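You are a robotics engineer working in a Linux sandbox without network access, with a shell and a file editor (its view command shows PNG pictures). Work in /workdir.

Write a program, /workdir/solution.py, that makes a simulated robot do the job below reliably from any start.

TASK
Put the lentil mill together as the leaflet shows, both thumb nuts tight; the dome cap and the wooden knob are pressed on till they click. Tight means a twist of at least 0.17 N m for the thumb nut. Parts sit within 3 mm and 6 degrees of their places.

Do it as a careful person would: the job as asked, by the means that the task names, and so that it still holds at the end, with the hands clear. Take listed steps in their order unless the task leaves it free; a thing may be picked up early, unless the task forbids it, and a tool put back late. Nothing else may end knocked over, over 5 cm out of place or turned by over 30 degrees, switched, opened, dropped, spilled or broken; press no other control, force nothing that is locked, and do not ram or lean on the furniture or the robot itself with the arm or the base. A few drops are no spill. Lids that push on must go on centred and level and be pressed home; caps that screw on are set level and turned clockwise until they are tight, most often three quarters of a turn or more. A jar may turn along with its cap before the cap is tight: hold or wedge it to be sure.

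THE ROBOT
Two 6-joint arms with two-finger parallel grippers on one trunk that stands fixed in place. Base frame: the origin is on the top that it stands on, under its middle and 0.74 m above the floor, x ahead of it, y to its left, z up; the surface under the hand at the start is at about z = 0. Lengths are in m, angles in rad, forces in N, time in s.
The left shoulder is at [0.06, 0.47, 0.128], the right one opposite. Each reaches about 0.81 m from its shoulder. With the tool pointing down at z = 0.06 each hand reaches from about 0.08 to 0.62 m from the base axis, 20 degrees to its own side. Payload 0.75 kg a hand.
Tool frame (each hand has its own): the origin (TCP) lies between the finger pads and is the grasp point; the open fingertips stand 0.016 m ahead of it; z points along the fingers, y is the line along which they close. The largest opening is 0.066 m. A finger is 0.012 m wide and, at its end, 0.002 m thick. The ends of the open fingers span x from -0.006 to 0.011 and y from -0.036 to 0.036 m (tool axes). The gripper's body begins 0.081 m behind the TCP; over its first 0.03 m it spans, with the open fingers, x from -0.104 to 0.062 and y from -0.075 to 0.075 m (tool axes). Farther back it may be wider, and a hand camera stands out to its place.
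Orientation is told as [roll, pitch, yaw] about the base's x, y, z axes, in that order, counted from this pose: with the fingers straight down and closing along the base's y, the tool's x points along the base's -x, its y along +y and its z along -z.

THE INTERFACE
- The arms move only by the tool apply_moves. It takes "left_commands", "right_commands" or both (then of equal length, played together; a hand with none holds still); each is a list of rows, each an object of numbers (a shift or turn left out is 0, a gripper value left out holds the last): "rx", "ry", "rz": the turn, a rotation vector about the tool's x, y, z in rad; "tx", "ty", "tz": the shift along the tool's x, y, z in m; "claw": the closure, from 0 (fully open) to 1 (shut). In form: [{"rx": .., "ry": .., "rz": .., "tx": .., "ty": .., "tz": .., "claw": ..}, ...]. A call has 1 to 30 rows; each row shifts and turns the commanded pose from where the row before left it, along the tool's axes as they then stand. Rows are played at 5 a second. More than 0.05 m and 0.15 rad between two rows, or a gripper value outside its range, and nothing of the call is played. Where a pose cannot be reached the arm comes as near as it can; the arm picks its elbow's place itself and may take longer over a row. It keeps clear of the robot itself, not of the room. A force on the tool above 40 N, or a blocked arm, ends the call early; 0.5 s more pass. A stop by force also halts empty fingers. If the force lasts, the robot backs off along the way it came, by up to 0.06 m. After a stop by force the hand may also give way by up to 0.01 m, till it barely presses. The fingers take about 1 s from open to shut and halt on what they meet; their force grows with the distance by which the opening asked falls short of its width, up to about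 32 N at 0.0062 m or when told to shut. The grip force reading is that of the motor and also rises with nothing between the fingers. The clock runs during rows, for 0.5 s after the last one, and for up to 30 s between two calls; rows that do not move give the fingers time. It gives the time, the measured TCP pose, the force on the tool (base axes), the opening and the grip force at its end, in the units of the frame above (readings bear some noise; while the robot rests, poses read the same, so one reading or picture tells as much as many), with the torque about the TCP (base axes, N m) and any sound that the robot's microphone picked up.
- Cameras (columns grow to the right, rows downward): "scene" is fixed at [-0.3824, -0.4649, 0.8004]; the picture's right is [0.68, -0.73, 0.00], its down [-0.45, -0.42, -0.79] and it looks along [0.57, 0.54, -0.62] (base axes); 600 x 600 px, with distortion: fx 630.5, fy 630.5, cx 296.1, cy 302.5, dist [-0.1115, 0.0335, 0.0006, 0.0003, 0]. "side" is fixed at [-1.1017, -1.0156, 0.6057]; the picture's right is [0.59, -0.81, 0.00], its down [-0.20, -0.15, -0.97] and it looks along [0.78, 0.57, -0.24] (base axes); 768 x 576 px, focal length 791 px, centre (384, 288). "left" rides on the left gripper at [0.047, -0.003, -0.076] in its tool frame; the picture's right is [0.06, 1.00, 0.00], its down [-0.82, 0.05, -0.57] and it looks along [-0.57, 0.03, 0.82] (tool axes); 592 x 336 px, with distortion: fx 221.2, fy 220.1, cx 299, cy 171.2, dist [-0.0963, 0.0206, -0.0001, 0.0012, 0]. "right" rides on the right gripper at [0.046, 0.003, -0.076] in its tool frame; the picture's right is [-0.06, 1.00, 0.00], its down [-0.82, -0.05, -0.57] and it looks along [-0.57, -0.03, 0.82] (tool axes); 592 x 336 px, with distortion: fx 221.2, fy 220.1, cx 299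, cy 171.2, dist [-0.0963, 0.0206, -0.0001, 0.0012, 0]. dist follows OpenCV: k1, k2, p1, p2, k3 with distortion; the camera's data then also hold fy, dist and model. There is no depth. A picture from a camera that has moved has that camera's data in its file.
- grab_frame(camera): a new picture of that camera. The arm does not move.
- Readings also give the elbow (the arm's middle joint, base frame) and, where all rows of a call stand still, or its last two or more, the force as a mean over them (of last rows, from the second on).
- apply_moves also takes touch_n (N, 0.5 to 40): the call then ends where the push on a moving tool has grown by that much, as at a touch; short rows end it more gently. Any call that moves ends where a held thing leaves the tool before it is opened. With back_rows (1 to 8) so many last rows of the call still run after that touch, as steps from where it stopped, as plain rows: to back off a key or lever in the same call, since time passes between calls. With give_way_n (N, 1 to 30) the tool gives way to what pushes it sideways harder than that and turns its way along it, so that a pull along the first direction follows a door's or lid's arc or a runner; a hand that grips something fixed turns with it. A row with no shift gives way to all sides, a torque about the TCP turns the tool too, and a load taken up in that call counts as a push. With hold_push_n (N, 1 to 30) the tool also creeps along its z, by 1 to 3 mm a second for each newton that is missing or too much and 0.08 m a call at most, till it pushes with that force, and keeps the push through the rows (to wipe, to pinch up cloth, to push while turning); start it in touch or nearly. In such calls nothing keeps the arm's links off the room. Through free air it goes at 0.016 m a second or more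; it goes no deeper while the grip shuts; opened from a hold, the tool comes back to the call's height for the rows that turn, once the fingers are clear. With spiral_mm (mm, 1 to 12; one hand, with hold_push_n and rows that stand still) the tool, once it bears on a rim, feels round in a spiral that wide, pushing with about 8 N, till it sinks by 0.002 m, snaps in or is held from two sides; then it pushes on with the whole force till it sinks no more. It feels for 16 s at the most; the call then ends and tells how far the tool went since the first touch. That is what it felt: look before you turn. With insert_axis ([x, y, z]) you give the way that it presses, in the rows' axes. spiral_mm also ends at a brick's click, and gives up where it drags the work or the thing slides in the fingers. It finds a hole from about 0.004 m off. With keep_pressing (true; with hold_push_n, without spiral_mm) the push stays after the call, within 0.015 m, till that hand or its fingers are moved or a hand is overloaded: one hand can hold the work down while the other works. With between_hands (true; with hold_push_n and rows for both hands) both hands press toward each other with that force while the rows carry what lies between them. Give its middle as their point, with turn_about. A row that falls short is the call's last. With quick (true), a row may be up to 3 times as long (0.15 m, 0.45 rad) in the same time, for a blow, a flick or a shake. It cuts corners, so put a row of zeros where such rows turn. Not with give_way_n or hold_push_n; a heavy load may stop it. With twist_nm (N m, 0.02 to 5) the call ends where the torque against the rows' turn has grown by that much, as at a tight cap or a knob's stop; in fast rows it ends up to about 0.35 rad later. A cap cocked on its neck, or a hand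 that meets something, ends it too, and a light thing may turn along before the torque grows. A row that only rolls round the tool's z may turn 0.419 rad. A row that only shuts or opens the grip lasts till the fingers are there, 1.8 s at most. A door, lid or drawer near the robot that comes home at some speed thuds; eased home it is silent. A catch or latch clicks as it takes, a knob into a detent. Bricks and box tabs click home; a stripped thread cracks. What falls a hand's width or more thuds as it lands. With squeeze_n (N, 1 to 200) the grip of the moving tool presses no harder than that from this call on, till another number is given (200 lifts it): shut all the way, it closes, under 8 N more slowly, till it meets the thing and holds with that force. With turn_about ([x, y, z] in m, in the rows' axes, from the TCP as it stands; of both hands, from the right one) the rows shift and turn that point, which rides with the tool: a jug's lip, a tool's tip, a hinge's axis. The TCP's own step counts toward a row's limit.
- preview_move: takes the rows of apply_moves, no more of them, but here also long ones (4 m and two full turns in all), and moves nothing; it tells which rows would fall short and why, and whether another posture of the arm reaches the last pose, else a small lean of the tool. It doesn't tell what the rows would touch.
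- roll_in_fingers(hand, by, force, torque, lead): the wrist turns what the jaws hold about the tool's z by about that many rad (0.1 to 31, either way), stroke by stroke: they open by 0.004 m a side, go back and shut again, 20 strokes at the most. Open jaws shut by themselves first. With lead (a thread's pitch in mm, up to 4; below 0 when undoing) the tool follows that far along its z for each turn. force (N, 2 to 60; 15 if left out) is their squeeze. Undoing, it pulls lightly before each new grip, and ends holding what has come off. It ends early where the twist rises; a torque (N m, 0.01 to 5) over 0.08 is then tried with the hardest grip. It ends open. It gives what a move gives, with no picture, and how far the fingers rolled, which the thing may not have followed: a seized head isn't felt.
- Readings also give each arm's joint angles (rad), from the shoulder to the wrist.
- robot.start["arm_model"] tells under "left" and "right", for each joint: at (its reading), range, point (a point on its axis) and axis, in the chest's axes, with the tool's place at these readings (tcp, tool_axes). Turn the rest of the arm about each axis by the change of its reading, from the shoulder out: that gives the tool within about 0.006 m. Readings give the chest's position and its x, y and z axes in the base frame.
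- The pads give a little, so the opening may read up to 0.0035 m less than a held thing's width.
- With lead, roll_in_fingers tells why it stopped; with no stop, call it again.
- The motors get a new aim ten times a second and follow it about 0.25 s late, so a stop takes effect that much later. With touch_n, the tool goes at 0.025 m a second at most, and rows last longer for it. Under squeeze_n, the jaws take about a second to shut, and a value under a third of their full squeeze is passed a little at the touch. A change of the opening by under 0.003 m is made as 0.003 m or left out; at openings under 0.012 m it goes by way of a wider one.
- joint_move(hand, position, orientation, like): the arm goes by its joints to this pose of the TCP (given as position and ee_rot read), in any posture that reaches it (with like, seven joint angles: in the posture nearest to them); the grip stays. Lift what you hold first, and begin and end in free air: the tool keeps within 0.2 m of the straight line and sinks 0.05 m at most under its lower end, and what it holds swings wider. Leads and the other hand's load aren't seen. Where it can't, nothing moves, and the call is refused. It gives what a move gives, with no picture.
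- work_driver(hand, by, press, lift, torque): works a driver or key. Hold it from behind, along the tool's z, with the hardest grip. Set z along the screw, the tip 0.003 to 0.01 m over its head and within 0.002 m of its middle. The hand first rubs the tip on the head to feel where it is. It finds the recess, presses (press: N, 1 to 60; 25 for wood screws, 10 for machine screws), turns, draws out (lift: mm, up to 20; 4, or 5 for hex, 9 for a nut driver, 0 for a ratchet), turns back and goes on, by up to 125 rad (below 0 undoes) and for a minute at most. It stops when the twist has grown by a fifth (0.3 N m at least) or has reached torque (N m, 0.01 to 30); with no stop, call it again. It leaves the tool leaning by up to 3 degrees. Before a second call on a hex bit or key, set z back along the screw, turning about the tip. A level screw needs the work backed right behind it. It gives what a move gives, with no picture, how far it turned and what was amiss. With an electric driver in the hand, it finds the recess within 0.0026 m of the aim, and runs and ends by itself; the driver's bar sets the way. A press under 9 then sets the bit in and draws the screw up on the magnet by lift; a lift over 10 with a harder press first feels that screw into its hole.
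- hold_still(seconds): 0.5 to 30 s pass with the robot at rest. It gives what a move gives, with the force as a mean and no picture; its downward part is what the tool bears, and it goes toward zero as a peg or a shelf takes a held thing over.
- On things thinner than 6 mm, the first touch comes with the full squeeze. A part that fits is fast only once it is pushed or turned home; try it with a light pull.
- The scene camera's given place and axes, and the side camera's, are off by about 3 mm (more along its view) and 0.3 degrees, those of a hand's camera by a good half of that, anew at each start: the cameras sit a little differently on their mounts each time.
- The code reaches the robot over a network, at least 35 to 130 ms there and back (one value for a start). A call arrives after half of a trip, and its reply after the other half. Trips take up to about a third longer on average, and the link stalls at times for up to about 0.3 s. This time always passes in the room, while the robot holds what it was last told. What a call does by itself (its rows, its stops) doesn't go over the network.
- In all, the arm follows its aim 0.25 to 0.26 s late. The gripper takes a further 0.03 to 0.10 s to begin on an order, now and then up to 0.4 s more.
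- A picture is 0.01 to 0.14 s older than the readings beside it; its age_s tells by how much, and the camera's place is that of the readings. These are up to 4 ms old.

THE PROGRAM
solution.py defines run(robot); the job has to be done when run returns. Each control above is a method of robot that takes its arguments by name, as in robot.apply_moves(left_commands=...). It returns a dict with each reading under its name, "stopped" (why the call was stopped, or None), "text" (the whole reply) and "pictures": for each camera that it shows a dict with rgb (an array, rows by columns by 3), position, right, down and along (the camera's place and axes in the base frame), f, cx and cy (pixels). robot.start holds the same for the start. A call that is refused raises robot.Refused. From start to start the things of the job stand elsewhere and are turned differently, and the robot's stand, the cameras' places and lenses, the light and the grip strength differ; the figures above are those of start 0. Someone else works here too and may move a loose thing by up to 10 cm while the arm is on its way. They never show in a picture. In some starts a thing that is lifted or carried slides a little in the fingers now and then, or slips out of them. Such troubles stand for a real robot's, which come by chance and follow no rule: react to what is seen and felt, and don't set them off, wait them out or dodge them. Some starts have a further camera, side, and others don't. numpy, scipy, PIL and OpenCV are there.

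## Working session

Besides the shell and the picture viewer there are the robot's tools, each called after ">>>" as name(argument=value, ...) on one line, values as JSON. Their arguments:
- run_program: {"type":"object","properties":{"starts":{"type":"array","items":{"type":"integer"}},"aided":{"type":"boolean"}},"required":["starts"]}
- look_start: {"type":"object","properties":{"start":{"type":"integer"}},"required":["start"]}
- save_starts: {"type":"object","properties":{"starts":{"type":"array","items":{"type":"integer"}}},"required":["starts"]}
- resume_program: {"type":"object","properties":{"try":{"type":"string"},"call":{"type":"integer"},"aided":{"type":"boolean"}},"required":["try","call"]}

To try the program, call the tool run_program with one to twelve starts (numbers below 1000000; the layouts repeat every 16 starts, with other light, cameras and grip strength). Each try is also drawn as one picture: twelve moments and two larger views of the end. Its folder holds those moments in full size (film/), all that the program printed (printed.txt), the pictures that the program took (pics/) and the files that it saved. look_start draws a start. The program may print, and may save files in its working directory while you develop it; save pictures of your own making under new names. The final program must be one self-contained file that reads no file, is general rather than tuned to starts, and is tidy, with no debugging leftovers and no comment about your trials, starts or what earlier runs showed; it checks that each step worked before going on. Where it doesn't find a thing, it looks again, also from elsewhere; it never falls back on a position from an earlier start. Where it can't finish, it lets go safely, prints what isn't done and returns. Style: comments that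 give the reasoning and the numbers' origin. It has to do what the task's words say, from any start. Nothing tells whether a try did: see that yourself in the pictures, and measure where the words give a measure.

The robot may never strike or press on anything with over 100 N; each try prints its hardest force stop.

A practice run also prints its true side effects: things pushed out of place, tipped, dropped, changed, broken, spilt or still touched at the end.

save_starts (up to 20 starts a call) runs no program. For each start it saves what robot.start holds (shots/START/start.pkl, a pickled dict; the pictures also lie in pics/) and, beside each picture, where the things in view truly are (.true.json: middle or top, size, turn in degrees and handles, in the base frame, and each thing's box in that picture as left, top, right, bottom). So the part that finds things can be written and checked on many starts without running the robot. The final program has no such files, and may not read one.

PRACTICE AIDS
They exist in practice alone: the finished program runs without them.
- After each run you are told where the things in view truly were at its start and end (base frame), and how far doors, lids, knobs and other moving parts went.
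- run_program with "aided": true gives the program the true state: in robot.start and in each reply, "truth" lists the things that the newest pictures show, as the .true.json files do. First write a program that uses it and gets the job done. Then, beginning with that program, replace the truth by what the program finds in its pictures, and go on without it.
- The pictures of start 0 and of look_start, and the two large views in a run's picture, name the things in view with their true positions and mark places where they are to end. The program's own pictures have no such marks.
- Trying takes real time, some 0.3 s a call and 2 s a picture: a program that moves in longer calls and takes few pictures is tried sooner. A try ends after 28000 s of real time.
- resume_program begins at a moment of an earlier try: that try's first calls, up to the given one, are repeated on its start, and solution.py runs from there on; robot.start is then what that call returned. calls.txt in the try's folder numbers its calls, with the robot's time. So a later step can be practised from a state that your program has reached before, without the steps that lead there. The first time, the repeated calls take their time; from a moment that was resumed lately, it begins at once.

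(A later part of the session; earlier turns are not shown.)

```bash
cd /workdir && ls && wc -l src/*.py && cat build.sh && cat t12.py
```

```text
bias.py
big.py
build.sh
dev.py
devlog.py
droop.py
e0.py
e1.py
e2.py
e3.py
e4.py
e5.py
e6.py
e7.py
e8.py
embed.py
fake.py
fing1.py
fr1.py
fr2.py
k_fit.py
kin0.py
lib0.py
lib1.py
lib2.py
m_fit.py
m_fit2.py
m_try.py
mill_all.py
mill_xy.py
noise.py
old
pics
pm.py
r1.py
rep.py
runs
shots
show.sh
sim.py
solution.py
src
start0
t1.py
t10.py
t11.py
t12.py
t2.py
t3.py
t4.py
t5.py
t6.py
t7.py
t8.py
t9.py
tab.py
tmp
vw.py
   259 src/a_geom.py
   168 src/b_models.py
   255 src/c_vision.py
    83 src/d_kin.py
    84 src/e_rig.py
   231 src/f_arm.py
   195 src/g_plan.py
   346 src/h_find.py
   158 src/i_hand.py
   342 src/j_job.py
   213 src/k_steps.py
  2334 total
#!/bin/sh
cat src/[a-y]_*.py devlog.py $1 > solution.py
from t8 import *
import lib2
def log(*a): pass
lib2.keep=lambda *a,**k:None
def nm(k): return k.name.split()[-1 if k not in(CONE,RING) else 0][:4]
for run in sys.argv[1:]:
    job,T,truth=load(run);t0=time.time()
    lt=[t for s in T for t in s.truth if 'leaflet' in t['name']][0];mt=[t for s in T for t in s.truth if t['name'] not in KINDS and 'mill' in t['name'] and 'leaf' not in t['name']][0]
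    before=job.leaflet[0,3];job.refine_leaflet([s for s in T if s.tag=='mill'])
    off=job.rig.mill[0,3]-0.345;tx=lt['centre'][0]-0.1+off
    msg=f"leaf {(before-tx)*1e3:.0f}>{(job.leaflet[0,3]-tx)*1e3:.0f}"
    it=iter([s for s in T if s.tag=='tour']);used=[]
    def tour(w,s):
        for x in it: used.append(x);yield x
    job.tour=tour;cl=[];job.close_look=lambda t:cl.append(1)
    lib2.log_found=lambda c,s:None
    try: job.search([s for s in T if s.tag=='mill'])
    except Trouble as e: msg+=' '+str(e)
    bad=[]
    for p in job.parts:
        if p.state=='loose':
            t=min([t for t in truth if t[0] is p.kind],key=lambda t:np.linalg.norm(t[1][:2,3]-p.place[:2,3]))[1]
            d=np.linalg.norm(t[:2,3]-p.place[:2,3])*1e3;a=np.degrees(wrap(yaw_of(t)-yaw_of(p.place),2*np.pi/p.kind.fold)) if p.kind.fold else 0
            if d>8 or abs(a)>6: bad.append(f'{nm(p.kind)} {d:.0f} {a:.0f}')
    print(run[-2:],msg,'tour',len(used),'close',len(cl),bad,round(time.time()-t0),flush=True)
```

```bash
cd /workdir && cat src/a_geom.py src/b_models.py src/c_vision.py
```

```text
from collections import namedtuple

import cv2
import numpy as np
from scipy.spatial import ConvexHull, cKDTree
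from scipy.spatial.transform import Rotation

MM = 0.001
UP = np.array([0.0, 0.0, 1.0])
FULL_OPENING = 0.066


# ----------------------------------------------------------------------------
# Poses: 4 x 4 matrices, lengths in m
# ----------------------------------------------------------------------------

def turn(vector):
    return cv2.Rodrigues(np.asarray(vector, float).reshape(3, 1))[0]


def turn_vector(R):
    sine = np.array([R[2, 1] - R[1, 2], R[0, 2] - R[2, 0], R[1, 0] - R[0, 1]]) / 2
    size, cosine = np.sqrt(sine @ sine), (np.trace(R) - 1) / 2
    return sine * np.arctan2(size, cosine) / (size + 1e-300) if cosine > -0.9 else Rotation.from_matrix(R).as_rotvec()


def frame(position=(0, 0, 0), R=None, yaw=0.0):
    T = np.eye(4)
    T[:3, :3] = turn([0, 0, yaw]) if R is None else R
    T[:3, 3] = position
    return T


def inverse(T):
    return frame(-T[:3, :3].T @ T[:3, 3], T[:3, :3].T)


def apply(T, points):
    return np.asarray(points) @ T[:3, :3].T + T[:3, 3]


def nudge(T, step):
    """T shifted by step[:3] and turned about its own origin by step[3:], in the parent's axes."""
    return frame(T[:3, 3] + step[:3], turn(step[3:6]) @ T[:3, :3])


def lifted(pose, height):
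    return nudge(pose, np.r_[0, 0, height, 0, 0, 0])


def gap(A, B):
    """The step for which nudge(B, step) is A."""
    return np.r_[A[:3, 3] - B[:3, 3], turn_vector(A[:3, :3] @ B[:3, :3].T)]


def yaw_of(T):
    return np.arctan2(T[1, 0] - T[0, 1], T[0, 0] + T[1, 1])


def lean_of(T):
    return np.arccos(np.clip(T[2, 2], -1, 1))


def wrap(angle, period=2 * np.pi):
    return (angle + period / 2) % period - period / 2


def unit(v):
    v = np.asarray(v, float)
    return v / (np.linalg.norm(v, axis=-1, keepdims=True) + 1e-12)


# ----------------------------------------------------------------------------
# Shapes: each gives points on its visible edges and tells what it hides.
# They are written in mm and kept in m.
# ----------------------------------------------------------------------------

def line_points(a, b, pitch):
    a, b = np.array(a, float), np.array(b, float)
    n = max(1, int(np.linalg.norm(b - a) / pitch + 0.37))
    s = (np.arange(n)[:, None] + 0.5) / n
    return (a + s * (b - a)) * MM, np.tile(unit(b - a), (n, 1))


class Wire:
    """Edges that hide nothing: the rim of a hole, a label."""

    def __init__(self, points, closed=True, pitch=1.5):
        ends = list(points[1:]) + ([points[0]] if closed else [])
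        pieces = [line_points(a, b, pitch) for a, b in zip(points, ends)]
        self.points, self.tangents = (np.vstack(x) for x in zip(*pieces))

    def edges(self, eye):
        return self.points, self.tangents

    def hides(self, points, eye):
        return np.zeros(len(points), bool)


class Block(Wire):
    """A box from corner low to corner high.

    skip names faces (as '-z') whose edges do not show. What lies within bore
    of the z axis stands in a well, and is not hidden by the box.
    """

    def __init__(self, low, high, pitch=3.0, skip=(), bore=0.0):
        self.low, self.high, self.bore = np.array(low) * MM, np.array(high) * MM, bore * MM
        pieces = []
        for k in range(3):
            i, j = (k + 1) % 3, (k + 2) % 3
            for si, sj in ((0, 0), (0, 1), (1, 0), (1, 1)):
                if '-+'[si] + 'xyz'[i] in skip or '-+'[sj] + 'xyz'[j] in skip:
                    continue
                a = np.zeros(3)
                a[i], a[j], a[k] = (low, high)[si][i], (low, high)[sj][j], low[k]
                b = a.copy()
                b[k] = high[k]
                pieces.append(line_points(a, b, pitch))
        pieces.append((np.zeros((0, 3)), np.zeros((0, 3))))
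        self.points, self.tangents = (np.vstack(x) for x in zip(*pieces))

    def hides(self, points, eye):
        ray = eye - points + 1e-12
        a, b = (self.low + 0.1 * MM - points) / ray, (self.high - 0.1 * MM - points) / ray
        enter, leave = np.minimum(a, b).max(1), np.maximum(a, b).min(1)
        return (leave > np.maximum(enter, 0)) & (enter < 1) & (np.hypot(*points.T[:2]) >= self.bore)


class Lathe:
    """A body of revolution about z from a profile of (radius, z) corners.

    rims lists the corners that always show as circles (all, if None); the others
    show only as outlines. slot cuts away |y| < slot. place moves the whole body.
    """

    def __init__(self, profile, rims=None, pitch=1.5, slot=0.0, place=None):
        profile = np.array(profile, float)
        self.slot, self.place = slot * MM, np.eye(4) if place is None else place
        points, tangents, faces = [np.zeros((0, 3))], [np.zeros((0, 3))], [np.zeros((0, 2, 3))]
        for i, (r, z) in enumerate(profile):
            sharp = rims is None or i in rims
            if r > 0 and (sharp or 0 < i < len(profile) - 1):
                n = max(12, 4 * int(np.pi * r / pitch / 2 + 0.37))
                a = (np.arange(n) + 0.5) * 2 * np.pi / n
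                a = a[np.abs(r * np.sin(a)) >= slot]
                points.append(np.c_[r * np.cos(a), r * np.sin(a), z + 0 * a] * MM)
                tangents.append(np.c_[-np.sin(a), np.cos(a), 0 * a])
                # The normals of the two faces that meet there; opposed ones make it show from everywhere.
                slopes = [(1, 0), (-1, 0)] if sharp else np.diff(profile[i - 1:i + 2], axis=0)
                faces.append(np.stack([np.c_[dz * np.cos(a), dz * np.sin(a), -dr + 0 * a] for dr, dz in slopes], 1))
        self.points, self.tangents, self.faces = np.vstack(points), np.vstack(tangents), np.vstack(faces)
        self.a, self.b = profile[:-1] * MM, profile[1:] * MM
        # Outline points ride on the walls that rise; each has its radius, height and slope.
        walls = [np.zeros((0, 3))]
        for a, b in zip(profile[:-1], profile[1:]):
            if b[1] - a[1] > 0.2:
                n = max(1, int(np.linalg.norm(b - a) / pitch + 0.37))
                s = (np.arange(n)[:, None] + 0.5) / n
                walls.append(np.c_[(a + s * (b - a)) * MM, np.full(n, (b[0] - a[0]) / (b[1] - a[1]))])
        self.walls = np.vstack(walls)

    def edges(self, eye):
        eye = apply(inverse(self.place), eye)
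        r, z, slope = self.walls.T
        cosine = (r + slope * (eye[2] - z)) / (np.hypot(eye[0], eye[1]) + 1e-9)
        facing = np.einsum('nij,nj->ni', self.faces, eye - self.points)
        points, tangents = [self.points], [self.tangents * (facing.prod(1) <= 0)[:, None]]
        for side in (-1, 1):
            a = np.arctan2(eye[1], eye[0]) + side * np.arccos(np.clip(cosine, -1, 1))
            # A wall seen from within its cone has no outline: such points go onto the axis with no tangent.
            real = (np.abs(cosine) < 1)[:, None]
            points.append(np.c_[r * np.cos(a), r * np.sin(a), z] * np.where(real, 1, [0, 0, 1]))
            tangents.append(unit(np.c_[slope * np.cos(a), slope * np.sin(a), 1 + 0 * a]) * real)
        return apply(self.place, np.vstack(points)), np.vstack(tangents) @ self.place[:3, :3].T

    def hides(self, points, eye):
        back = inverse(self.place)
        points = apply(back, points)
        ray = unit(apply(back, eye) - points)
        x, y, z = points.T[:, :, None]
        dx, dy, dz = ray.T[:, :, None]
        (r0, z0), (r1, z1) = self.a.T, self.b.T
        flat = np.abs(z1 - z0) < 1e-7
        slope = (r1 - r0) / np.where(flat, 1, z1 - z0)
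        radius = r0 + slope * (z - z0)
        A = dx * dx + dy * dy - (slope * dz) ** 2 + 1e-12
        B = x * dx + y * dy - radius * slope * dz
        square = B * B - A * (x * x + y * y - radius * radius)
        root = np.sqrt(np.maximum(square, 0))
        hidden = np.zeros(len(points), bool)
        for s in ((-B - root) / A, (-B + root) / A):
            s = np.where(flat, (z0 - z) / (dz + 1e-12), s)
            rr, zz = np.hypot(x + s * dx, y + s * dy), z + s * dz
            on = np.where(flat, (rr - r0) * (rr - r1) < 0, (square > 0) & ((zz - z0) * (zz - z1) < 0))
            hidden |= (on & (s > 0.4 * MM) & (np.abs(y + s * dy) >= self.slot)).any(1)
        return hidden


class Plate(Wire):
    """A flat bar along x, from bar[0] to bar[1] and bar[2] to either side, with discs (x, radius) on it."""

    def __init__(self, bar, discs, low, high, pitch=1.5, bore=0.0):
        self.bar, self.discs, self.bore = np.array(bar) * MM, np.array(discs) * MM, bore * MM
        self.low, self.high = low * MM, high * MM
        shapes = [Wire([(bar[i], side * bar[2], z) for i, side in ((0, -1), (1, -1), (1, 1), (0, 1))], pitch=pitch)
                  for z in (low, high)]
        for x, radius in discs:
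            shapes.append(Lathe([(radius, low), (radius, high)], pitch=pitch))
            shapes[-1].points += (x * MM, 0, 0)
        self.points, self.tangents = np.vstack([s.points for s in shapes]), np.vstack([s.tangents for s in shapes])

    def covers(self, points, margin):
        x, y = points[..., 0], points[..., 1]
        inside = (x > self.bar[0] + margin) & (x < self.bar[1] - margin) & (np.abs(y) < self.bar[2] - margin)
        for centre, radius in self.discs:
            inside |= np.hypot(x - centre, y) < radius - margin
        return inside

    def edges(self, eye):
        return self.points, self.tangents * ~self.covers(self.points, 0.05 * MM)[:, None]

    def hides(self, points, eye):
        ray = eye - points
        levels = np.linspace(self.low, self.high, 5)[1:, None]
        s = (levels - points[:, 2]) / (ray[:, 2] + 1e-12)
        crossed = (self.covers(points + s[..., None] * ray, 0.05 * MM) & (s > 1e-4) & (s < 1)).any(0)
        return crossed & (np.hypot(*points.T[:2]) >= self.bore)


class Model:
    """A rigid thing made of shapes."""

    def __init__(self, *shapes):
        self.shapes = shapes

    def edges(self, eye):
        return tuple(np.vstack(x) for x in zip(*(s.edges(eye) for s in self.shapes)))

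    def hides(self, points, eye):
        hidden = np.zeros(len(points), bool)
        for shape in self.shapes:
            hidden[~hidden] = shape.hides(points[~hidden], eye)
        return hidden

    def cloud(self):
        """Points some 4 mm apart on all edges and outlines, to keep the hands clear of."""
        points = np.vstack([self.edges(np.array(eye, float))[0] for eye in ((9, 0, 0), (0, 9, 0), (6, 6, 0), (6, -6, 0))])
        return points[np.unique(np.round(points / (4 * MM)), axis=0, return_index=True)[1]]


def square(half, z):
    return [(half, half, z), (-half, half, z), (-half, -half, z), (half, -half, z)]


def lattice(x, y, z, pitch=0.012):
    """Points that fill a box; each of x, y, z is a value or a (low, high) pair, in m."""
    spans = [np.linspace(np.min(s), np.max(s), 1 + int(np.ceil(np.ptp(s) / pitch))) for s in (x, y, z)]
    return np.stack(np.meshgrid(*spans), -1).reshape(-1, 3)


# ----------------------------------------------------------------------------
# The mill and its parts, in mm as measured in close pictures. Each frame has z
# up from the thing's foot. The mill's x runs from the drawer's side to the
# back, its y along the two studs.
# ----------------------------------------------------------------------------

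PLINTH = 8.0           # also the floor of the drawer's opening
DECK = 66.0            # top of the wooden body
FRONT = -52.0
STUD_Y = 70.0
POST_TOP = DECK + 20   # the hopper's ears lie here
STUD_TOP = DECK + 34.8
BEARING = DECK - 10    # the spindle's shoulder stands here
BLOCK_TOP = 17.0       # and here in its wooden block
CRANK_LENGTH = 64.0


def mill_model():
    shapes = [
        Block((FRONT, -85, PLINTH), (-FRONT, 85, DECK), skip=('-z',), bore=20),
        Block((-61.5, -97.3, 0), (61.5, 97.3, PLINTH), skip=('+z',), pitch=6),
        Lathe([(41.9, DECK), (17.8, DECK), (17.8, DECK - 20)], rims=[0, 1], pitch=2.5),
        Lathe([(33, DECK), (33, DECK + 8), (26, DECK + 8), (26, DECK)], rims=[1, 2], slot=5, pitch=2.5),
        Lathe([(9, BEARING), (5.3, BEARING)]),
        Wire([(FRONT - 0.3, y, DECK + z) for y, z in ((22.2, -16.4), (22.2, -3.9), (-22.2, -3.9), (-22.2, -16.4))],
             pitch=2.5),
        Wire([(FRONT, y, z) for y, z in ((31, PLINTH), (31, 41.8), (-31, 41.8), (-31, PLINTH))], False, 2.5)]
    for side in (-1, 1):
        shapes.append(Lathe([(10.8, DECK), (8.8, DECK + 4), (8.9, POST_TOP + 0.2), (3, POST_TOP + 0.2), (3, STUD_TOP),
                             (0, STUD_TOP)], rims=[0, 2, 4], place=frame((0, side * STUD_Y * MM, 0))))
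        shapes += [Wire([(end * 32.6, side * 5, DECK + 8), (end * 25.6, side * 5, DECK + 8)], False)
                   for end in (-1, 1)]
    return Model(*shapes)


def drawer_model():
    """Origin behind the front plate; x runs toward the back."""
    return Model(
        Block((0, -28.1, 0), (87.2, -23.9, 31.8), skip=('+y', '-x', '+x')),
        Block((0, 23.9, 0), (87.2, 28.1, 31.8), skip=('-y', '-x', '+x')),
        Block((83, -28.1, 0), (87.2, 28.1, 31.8), skip=('-x',)),
        Wire([(3.8, -23.9, 31.8), (83, -23.9, 31.8), (83, 23.9, 31.8), (3.8, 23.9, 31.8)], pitch=3),
        Block((-5.6, -32.7, 0), (0, 32.7, 37.7)),
        Lathe([(4.5, 5.6), (4.5, 15.1), (8.4, 15.1), (8.4, 22.5), (0, 22.5)], rims=[2, 3],
              place=frame((0, 0, 19 * MM), turn((0, -np.pi / 2, 0)))))


def spindle_model():
    """Origin under its shoulder; a 12 mm journal reaches below that."""
    return Model(
        Lathe([(8, 0), (8, 10), (0, 10)], rims=[0, 1], pitch=1),
        Block((-5, -5, 10), (5, 5, 25.9), 1),
        Lathe([(5, 25.9), (5, 76.3), (0, 76.3)], rims=[1]),
        Block((-3.5, -3.5, 76.3), (3.5, 3.5, 86.7), 1),
        Lathe([(2.3, 88.2), (2.3, 95.5), (1.8, 96), (0, 96)], rims=[0, 2], pitch=0.8))


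def hopper_model():
    """The ears lie along x, the hub's two spokes along y."""
    ears = (-STUD_Y, STUD_Y)
    return Model(
        Lathe([(22.5, 3.5), (22.2, 12), (36.1, 36), (33.9, 36), (19.5, 12), (18.9, 3.5), (18.9, 0)],
              rims=[0, 2, 3, 5], pitch=2),
        Plate((*ears, 8.9), [(-STUD_Y, 12.1), (0, 27), (STUD_Y, 12.1)], 0, 3.5, 2, bore=19.4),
        Lathe([(9.6, 26.2), (9.6, 36), (5.4, 36), (5.4, 26.2)], rims=[0, 1, 2]),
        *[Lathe([(3.35, 3.5), (3.35, 0)], rims=[0], place=frame((x * MM, 0, 0))) for x in ears],
        *[Block((-2.5, y, 31), (2.5, y + 20.4, 34.5), 2, skip=('-y', '+y')) for y in (-30, 9.6)])


def ring_model():
    """The lugs lie along x."""
    return Model(Lathe([(23.9, 0), (23.9, 19.9), (18.9, 19.9), (15.7, 0)]),
                 Block((23.9, -4, 0), (31, 4, 6.8), 1.2, skip=('-x',)),
                 Block((-31, -4, 0), (-23.9, 4, 6.8), 1.2, skip=('+x',)))


def crank_model():
    """Origin in the square hole; x runs toward the pin."""
    return Model(Plate((0, CRANK_LENGTH, 5.5), [(0, 10.5), (CRANK_LENGTH, 8.9)], 6, 11.5),
                 Lathe([(10.5, 0), (10.5, 11.4)], rims=[0]),
                 Wire(square(3.72, 11.5), pitch=1),
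                 Lathe([(3.4, 0), (3.4, 11.5), (3.4, 24), (2.3, 25), (0, 25)], rims=[0, 1, 3], pitch=1,
< truncated lines 344-400 >
...mb nut', Model(Lathe([(8.2, 0), (8.2, 5), (11.7, 5), (11.7, 15), (3.1, 15), (3.1, 0)],
                                    rims=[0, 2, 3, 4], pitch=1)), 0, Hold((0, 0, 15), 23.7, 7, ahead=1.0))
NUT_ON_STUD = Hold((0, 0, 15), 23.7, 8, ahead=0.0)   # on the wrist's axis, to be turned
COLLAR = Kind('spacer collar', tube_model(10.55, 5.15, 9.8), 0, Hold((0, 0, 7), 21, 2))
CRANK = Kind('mill crank', crank_model(), 1, Hold((25, 0, 8), 11, 2.5, ALONG), Hold((45, 0, 8), 11, 2.5, ALONG),
             Hold((0, 0, 8), 21, 2.5), Hold((CRANK_LENGTH, 0, 20), 6.8, 13.5))
CAP = Kind('dome cap', Model(Lathe([(8.5, 0), (8.5, 8.6), (8, 10.4), (6.8, 12.8), (3.8, 14.5), (0, 15)],
                                   rims=[0], pitch=0.7)), 0, Hold((0, 0, 6), 17, 2))
KNOB = Kind('wooden knob', Model(Lathe([(8.2, 0), (10.2, 6.4), (13.1, 14.7), (13.4, 21.6), (12, 23.7), (8, 29.2),
                                        (0, 29.2)], rims=[0, 5], pitch=1)), 0, Hold((0, 0, 18), 26.6, 11))


def seat(x, y, z, yaw=0.0):
    return frame(np.array([x, y, z]) * MM, yaw=yaw)


# The leaflet's steps, with each part's place in the mill's frame. The crank points at the right-hand stud.
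STEPS = [(DRAWER, seat(FRONT, 0, PLINTH)),
         (SPINDLE, seat(0, 0, BEARING)),
         (CONE, seat(0, 0, DECK)),
         (RING, seat(0, 0, DECK)),
         (HOPPER, seat(0, 0, POST_TOP, np.pi / 2)),
         (NUT, seat(0, STUD_Y, POST_TOP + 3.5)),
         (NUT, seat(0, -STUD_Y, POST_TOP + 3.5)),
         (COLLAR, seat(0, 0, POST_TOP + 36)),
         (CRANK, seat(0, 0, BEARING + 76.3, -np.pi / 2)),
         (CAP, seat(0, 0, BEARING + 88)),
         (KNOB, seat(0, -CRANK_LENGTH, BEARING + 88, -np.pi / 2))]

# ----------------------------------------------------------------------------
# Pictures, and fitting a model's edges to them
# ----------------------------------------------------------------------------

# Two convex hulls (blade, knuckle) that cover a finger as its camera sees it:
# mm in the tool's frame, y counted outward from the finger's inner face.
FINGER_HULLS = ([(8, -0.5, 17), (-4, 0.5, 13.6), (-26.6, 6.9, -59.7), (14.5, 3, -55), (18, 32, -44), (-14, 35, -58)],
                [(24, 8, -44), (25.4, 32, -45), (-2, 51, -51), (8, 34, -72), (-15, 10, -66)])


def edge_directions(image, free, scale=1.0):
    """Edge strength (0 to 1) times the cosine and sine of twice the edge normal's angle.

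    scale is the picture's pixels per pixel of image.
    """
    gx, gy = (cv2.Sobel(image, cv2.CV_32F, *d, scale=0.125) for d in ((1, 0), (0, 1)))
    xx, yy, xy = (gx * gx).sum(2), (gy * gy).sum(2), (gx * gy).sum(2)
    floor = (scale * (2.5 + 0.045 * np.linalg.norm(image, axis=2))) ** 2
    field = np.dstack([xx - yy, 2 * xy]) * (free / (xx + yy + floor))[..., None]
    return cv2.GaussianBlur(field.astype(np.float32), (0, 0), 0.8)


def stencil_of(pixels, normals):
    """Edge points as a template for edge_directions, and the pixel of its corner."""
    nx, ny = normals.T
    cells = np.round(pixels).astype(int)
    low, size = cells.min(0), np.ptp(cells, axis=0) + 1
    stencil = np.zeros((size[1], size[0], 2), np.float32)
    np.add.at(stencil, tuple((cells - low).T[::-1]), np.c_[nx * nx - ny * ny, 2 * nx * ny] / len(cells))
    return stencil, low


class Shot:
    """One picture. pose is the camera's believed pose in the base frame."""

    def __init__(self, picture):
        self.rgb = picture['rgb']
        self.image = cv2.GaussianBlur(self.rgb.astype(np.float32), (0, 0), 0.6)
        self.focal = np.array([picture['f'], picture.get('fy', picture['f'])], float)
        self.centre = np.array([picture['cx'], picture['cy']], float)
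        self.dist = np.array(picture.get('dist', np.zeros(5)), float)
        u, _, v = np.linalg.svd(np.array([picture['right'], picture['down'], picture['along']], float).T)
        self.pose = frame(picture['position'], u @ v)
        self.free = np.ones(self.rgb.shape[:2], bool)
        self.field = None

    def project(self, points):
        """Pixels of points given in the camera's frame."""
        depth = np.maximum(points[..., 2], 0.01)
        x, y = points[..., 0] / depth, points[..., 1] / depth
        k1, k2, p1, p2 = self.dist[:4]
        r2 = x * x + y * y
        k = 1 + np.minimum(r2, 4) * (k1 + k2 * np.minimum(r2, 4))
        return np.stack([x * k + 2 * p1 * x * y + p2 * (r2 + 2 * x * x),
                         y * k + 2 * p2 * x * y + p1 * (r2 + 2 * y * y)], -1) * self.focal + self.centre

    def shows(self, pixels, margin=3):
        height, width = self.free.shape
        u, v = pixels[..., 0], pixels[..., 1]
        inside = (u > margin) & (u < width - 1 - margin) & (v > margin) & (v < height - 1 - margin)
        return inside & self.free[np.clip(v + 0.5, 0, height - 1).astype(int),
                                  np.clip(u + 0.5, 0, width - 1).astype(int)]

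    def mask_fingers(self, tool, opening):
        """Marks what the fingers cover; tool is the tool's pose in the camera's frame."""
        covered = np.zeros(self.free.shape, np.uint8)
        s = np.linspace(0, 1, 5)[:, None, None]
        for side in (-1, 1):
            for hull in FINGER_HULLS:
                corners = np.array(hull) * [MM, side * MM, MM] + [0, side * opening / 2, 0]
                i, j = np.triu_indices(len(corners), 1)
                pixels = self.project(apply(tool, (corners[i] * s + corners[j] * (1 - s)).reshape(-1, 3)))
                cv2.fillConvexPoly(covered, cv2.convexHull(np.round(pixels).astype(np.int32)), 1)
        self.free = cv2.dilate(covered, np.ones((5, 5), np.uint8)) == 0

    def directions(self):
        if self.field is None:
            self.field = edge_directions(self.image, self.free)
        return self.field

    def sample(self, pixels):
        pixels = pixels.astype(np.float32)
        return cv2.remap(self.image, pixels[..., 0], pixels[..., 1], cv2.INTER_LINEAR,
                         borderMode=cv2.BORDER_REPLICATE)


class Outline:
    """The edge points of a model that a shot should show, with the model at pose in the camera's frame."""

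    def __init__(self, shot, model, pose, others=()):
        self.shot = shot
        eye = inverse(pose)[:3, 3]
        points, tangents = model.edges(eye)
        seen = apply(pose, points)
        pixels = shot.project(seen)
        along = shot.project(seen + tangents @ pose[:3, :3].T * 0.1 * MM) - pixels
        full = 0.1 * MM * shot.focal[0] / np.maximum(seen[:, 2], 0.01)
        keep = (seen[:, 2] > 0.02) & (np.linalg.norm(along, axis=1) > 0.2 * full)
        shown = shot.shows(pixels)
        self.share = shown[keep].sum() / max(1, keep.sum())   # of the model, in the picture and clear of the fingers
        keep &= shown
        keep[keep] = ~model.hides(points[keep], eye)
        for other, place in others:
            back = inverse(place)
            keep[keep] = ~other.hides(apply(back, seen[keep]), back[:3, 3])
        self.points, self.pixels = points[keep], pixels[keep]
        self.along = unit(along[keep])
        self.normals = self.along[:, ::-1] * [1, -1]

    def measure(self, reach):
        """Steps in brightness or colour across each edge point, within reach px: offsets and strengths."""
        s = np.arange(-reach - 1.0, reach + 1.01, 0.5)
        line = self.pixels[:, None] + s[:, None] * self.normals[:, None]
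        profile = sum(self.shot.sample(line + k * self.along[:, None]) for k in (-1.2, 0, 1.2)) / 3
        step = np.linalg.norm(profile[:, 2:] - profile[:, :-2], axis=2)
        a, b, c = step[:, :-2], step[:, 1:-1], step[:, 2:]
        peak = (b > a) & (b >= c) & self.shot.shows(line[:, 2:-2], 1)
        offsets = s[2:-2] + 0.25 * (a - c) / np.minimum(a - 2 * b + c, -1e-6) * peak
        # Grain and wood figure both grow with brightness, so a step counts relative to it.
        strength = b / (2.5 + 0.045 * np.linalg.norm(profile[:, 2:-2], axis=2)) * peak
        return offsets, strength

    def match(self, reach):
        """For each point the likeliest edge: its offset in px and a weight from 0 to 1."""
        offsets, strength = self.measure(reach)
        trust = strength ** 2 / (strength ** 2 + 1.0)
        best = (trust * np.exp(-1.0 * (offsets / reach) ** 2)).argmax(1)
        rows = np.arange(len(best))
        return offsets[rows, best], trust[rows, best]

    def slide(self, reach):
        """How well the points lie on like-directed edges, for every shift of up to reach px."""
        field = cv2.copyMakeBorder(self.shot.directions(), reach, reach, reach, reach, cv2.BORDER_CONSTANT)
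        stencil, (u, v) = stencil_of(self.pixels, self.normals)
        patch = field[v:v + stencil.shape[0] + 2 * reach, u:u + stencil.shape[1] + 2 * reach]
        return cv2.matchTemplate(patch, stencil, cv2.TM_CCORR)


def pose_rows(outline, pose):
    """How far each edge point moves across its edge (px) with nudge(pose, step)."""
    arms = outline.points @ pose[:3, :3].T
    seen = arms + pose[:3, 3]
    base = outline.shot.project(seen)
    shift = np.stack([((outline.shot.project(seen + 1e-5 * e) - base) * outline.normals).sum(1)
                      for e in np.eye(3)], 1) / 1e-5
    return np.hstack([shift, np.cross(arms, shift)])


def belief(shot, shift, spin, axes=None):
    """Prior information for a pose in the camera's frame, from its spread along the base's (or other) axes."""
    spread = np.r_[np.broadcast_to(shift, 3), np.broadcast_to(spin, 3)]
    B = np.kron(np.eye(2), shot.pose[:3, :3] if axes is None else axes)
    return B.T @ np.diag(spread ** -2.0) @ B


class Sight:
    """A model fitted to a shot, starting from pose (camera's frame) and drawn toward prior by info.

    score is the share of the expected edges that the picture bears out.
    """

    def __init__(self, shot, model, pose, info, prior=None, others=(), reaches=(4, 3, 2, 2)):
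        prior = pose if prior is None else prior
        self.shot, self.pose, self.info = shot, pose, np.zeros((6, 6))
        self.score, self.count, self.share = 0.0, 0, 0.0
        for reach in reaches:
            outline = Outline(shot, model, self.pose, others)
            if len(outline.points) < 12:
                self.score = 0.0
                return
            offsets, trust = outline.match(reach)
            J, step = pose_rows(outline, self.pose), np.zeros(6)
            # Edges scatter by 0.25 px, but neighbours err alike: each counts as good to 1 px only.
            for width in (reach, reach / 2, reach / 3):
                weight = trust / (1 + ((offsets - J @ step) / width) ** 2) ** 2
                self.info = J.T @ (J * weight[:, None])
                step = np.linalg.solve(self.info + info, J.T @ (weight * offsets) - info @ gap(self.pose, prior))
            self.pose = nudge(self.pose, step)
            left = offsets - J @ step
            self.score = float(np.mean(trust * np.exp(-(left / 0.7) ** 2)))
            self.count, self.share = len(left), outline.share

    @property
    def place(self):
        return self.shot.pose @ self.pose


WIDE = (8, 6, 4, 3, 2, 2)   # px; for a large thing whose size in the picture is unsure


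def seek(shot, model, guesses, info, reach, others=(), tries=2, reaches=(4, 3, 2, 2)):
    """Slides each guess (base frame) over the shot by up to reach px, and fits the best few."""
    found = []
    for guess in guesses:
        pose = inverse(shot.pose) @ guess
        outline = Outline(shot, model, pose, others)
        if len(outline.points) >= 12:
            scores = outline.slide(reach)
            row, column = np.unravel_index(scores.argmax(), scores.shape)
            found.append((scores[row, column], outline, pose, np.array([column, row]) - reach))
    sights = []
    for _, outline, pose, shift in sorted(found, key=lambda f: -f[0])[:tries]:
        J = pose_rows(outline, pose)
        step = np.linalg.solve(J.T @ J + info, J.T @ (outline.normals @ shift))
        sights.append(Sight(shot, model, nudge(pose, step), info, pose, others, reaches))
    return max(sights, key=lambda s: s.score, default=None)


class TopView:
    """The table in a shot, drawn as from straight above, 1 mm to the pixel, for finding flat outlines."""

    LEVEL = 0.015   # the height that is drawn true

    def __init__(self, shot, area, blockers):
        """area is the lowest and highest (x, y) to draw; what the hull of each cloud in blockers covers is left out."""
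        self.eye = shot.pose[:3, 3]
        self.corner = np.maximum(area[0], self.eye[:2] - 0.25)
        x, y = np.meshgrid(*[np.arange(low, max(low + 0.01, high), MM)
                             for low, high in zip(self.corner, np.minimum(area[1], self.eye[:2] + 0.25))])
        seen = apply(inverse(shot.pose), np.dstack([x, y, np.full(x.shape, self.LEVEL)]))
        pixels, scale = shot.project(seen), shot.focal[0] * MM / np.linalg.norm(seen, axis=2)
        free = (shot.shows(pixels) & (seen[..., 2] > 0.02)).astype(np.uint8)
        for cloud in blockers:
            grown = (self.eye[2] - self.LEVEL) / np.maximum(self.eye[2] - cloud[:, 2:], 0.02)
            shadow = (self.eye[:2] + (cloud[:, :2] - self.eye[:2]) * grown - self.corner) / MM
            cv2.fillConvexPoly(free, cv2.convexHull(np.round(shadow).astype(np.int32)), 0)
        free = cv2.erode(free, np.ones((7, 7)))
        left, top, width, height = cv2.boundingRect(free)
        crop = np.s_[top:top + height + 1, left:left + width + 1]
        self.corner = self.corner + np.array([left, top]) * MM
        self.field = edge_directions(shot.sample(pixels[crop]), free[crop], scale[crop].clip(max=1.2))

    def peaks(self, points, tangents, yaws, count):
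        """The count best (score, x, y, yaw) for a level outline, given in its part's frame but at its true height."""
        grown = (self.eye[2] - self.LEVEL) / (self.eye[2] - points[:, 2].mean())
        margin = int(np.hypot(*points.T[:2]).max() * grown / MM) + 2
        field = cv2.copyMakeBorder(self.field, margin, margin, margin, margin, cv2.BORDER_CONSTANT)
        height, width = self.field.shape[:2]
        best, heading = np.zeros((2, height, width), np.float32)
        for yaw in yaws:
            R = turn((0, 0, yaw))
            stencil, low = stencil_of((points @ R.T)[:, :2] * grown / MM, np.cross(tangents @ R.T, UP)[:, :2])
            u, v = low + margin
            scores = cv2.matchTemplate(field[v:v + height + len(stencil) - 1, u:u + width + stencil.shape[1] - 1],
                                       stencil, cv2.TM_CCORR)
            heading[scores > best] = yaw
            best = np.maximum(best, scores)
        found = []
        for _ in range(count):
            _, score, _, (u, v) = cv2.minMaxLoc(best)
            at = self.eye[:2] + (self.corner + np.array([u, v]) * MM - self.eye[:2]) / grown
            found.append((score, *at, heading[v, u]))
            cv2.circle(best, (u, v), margin, 0, -1)
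        return found
```

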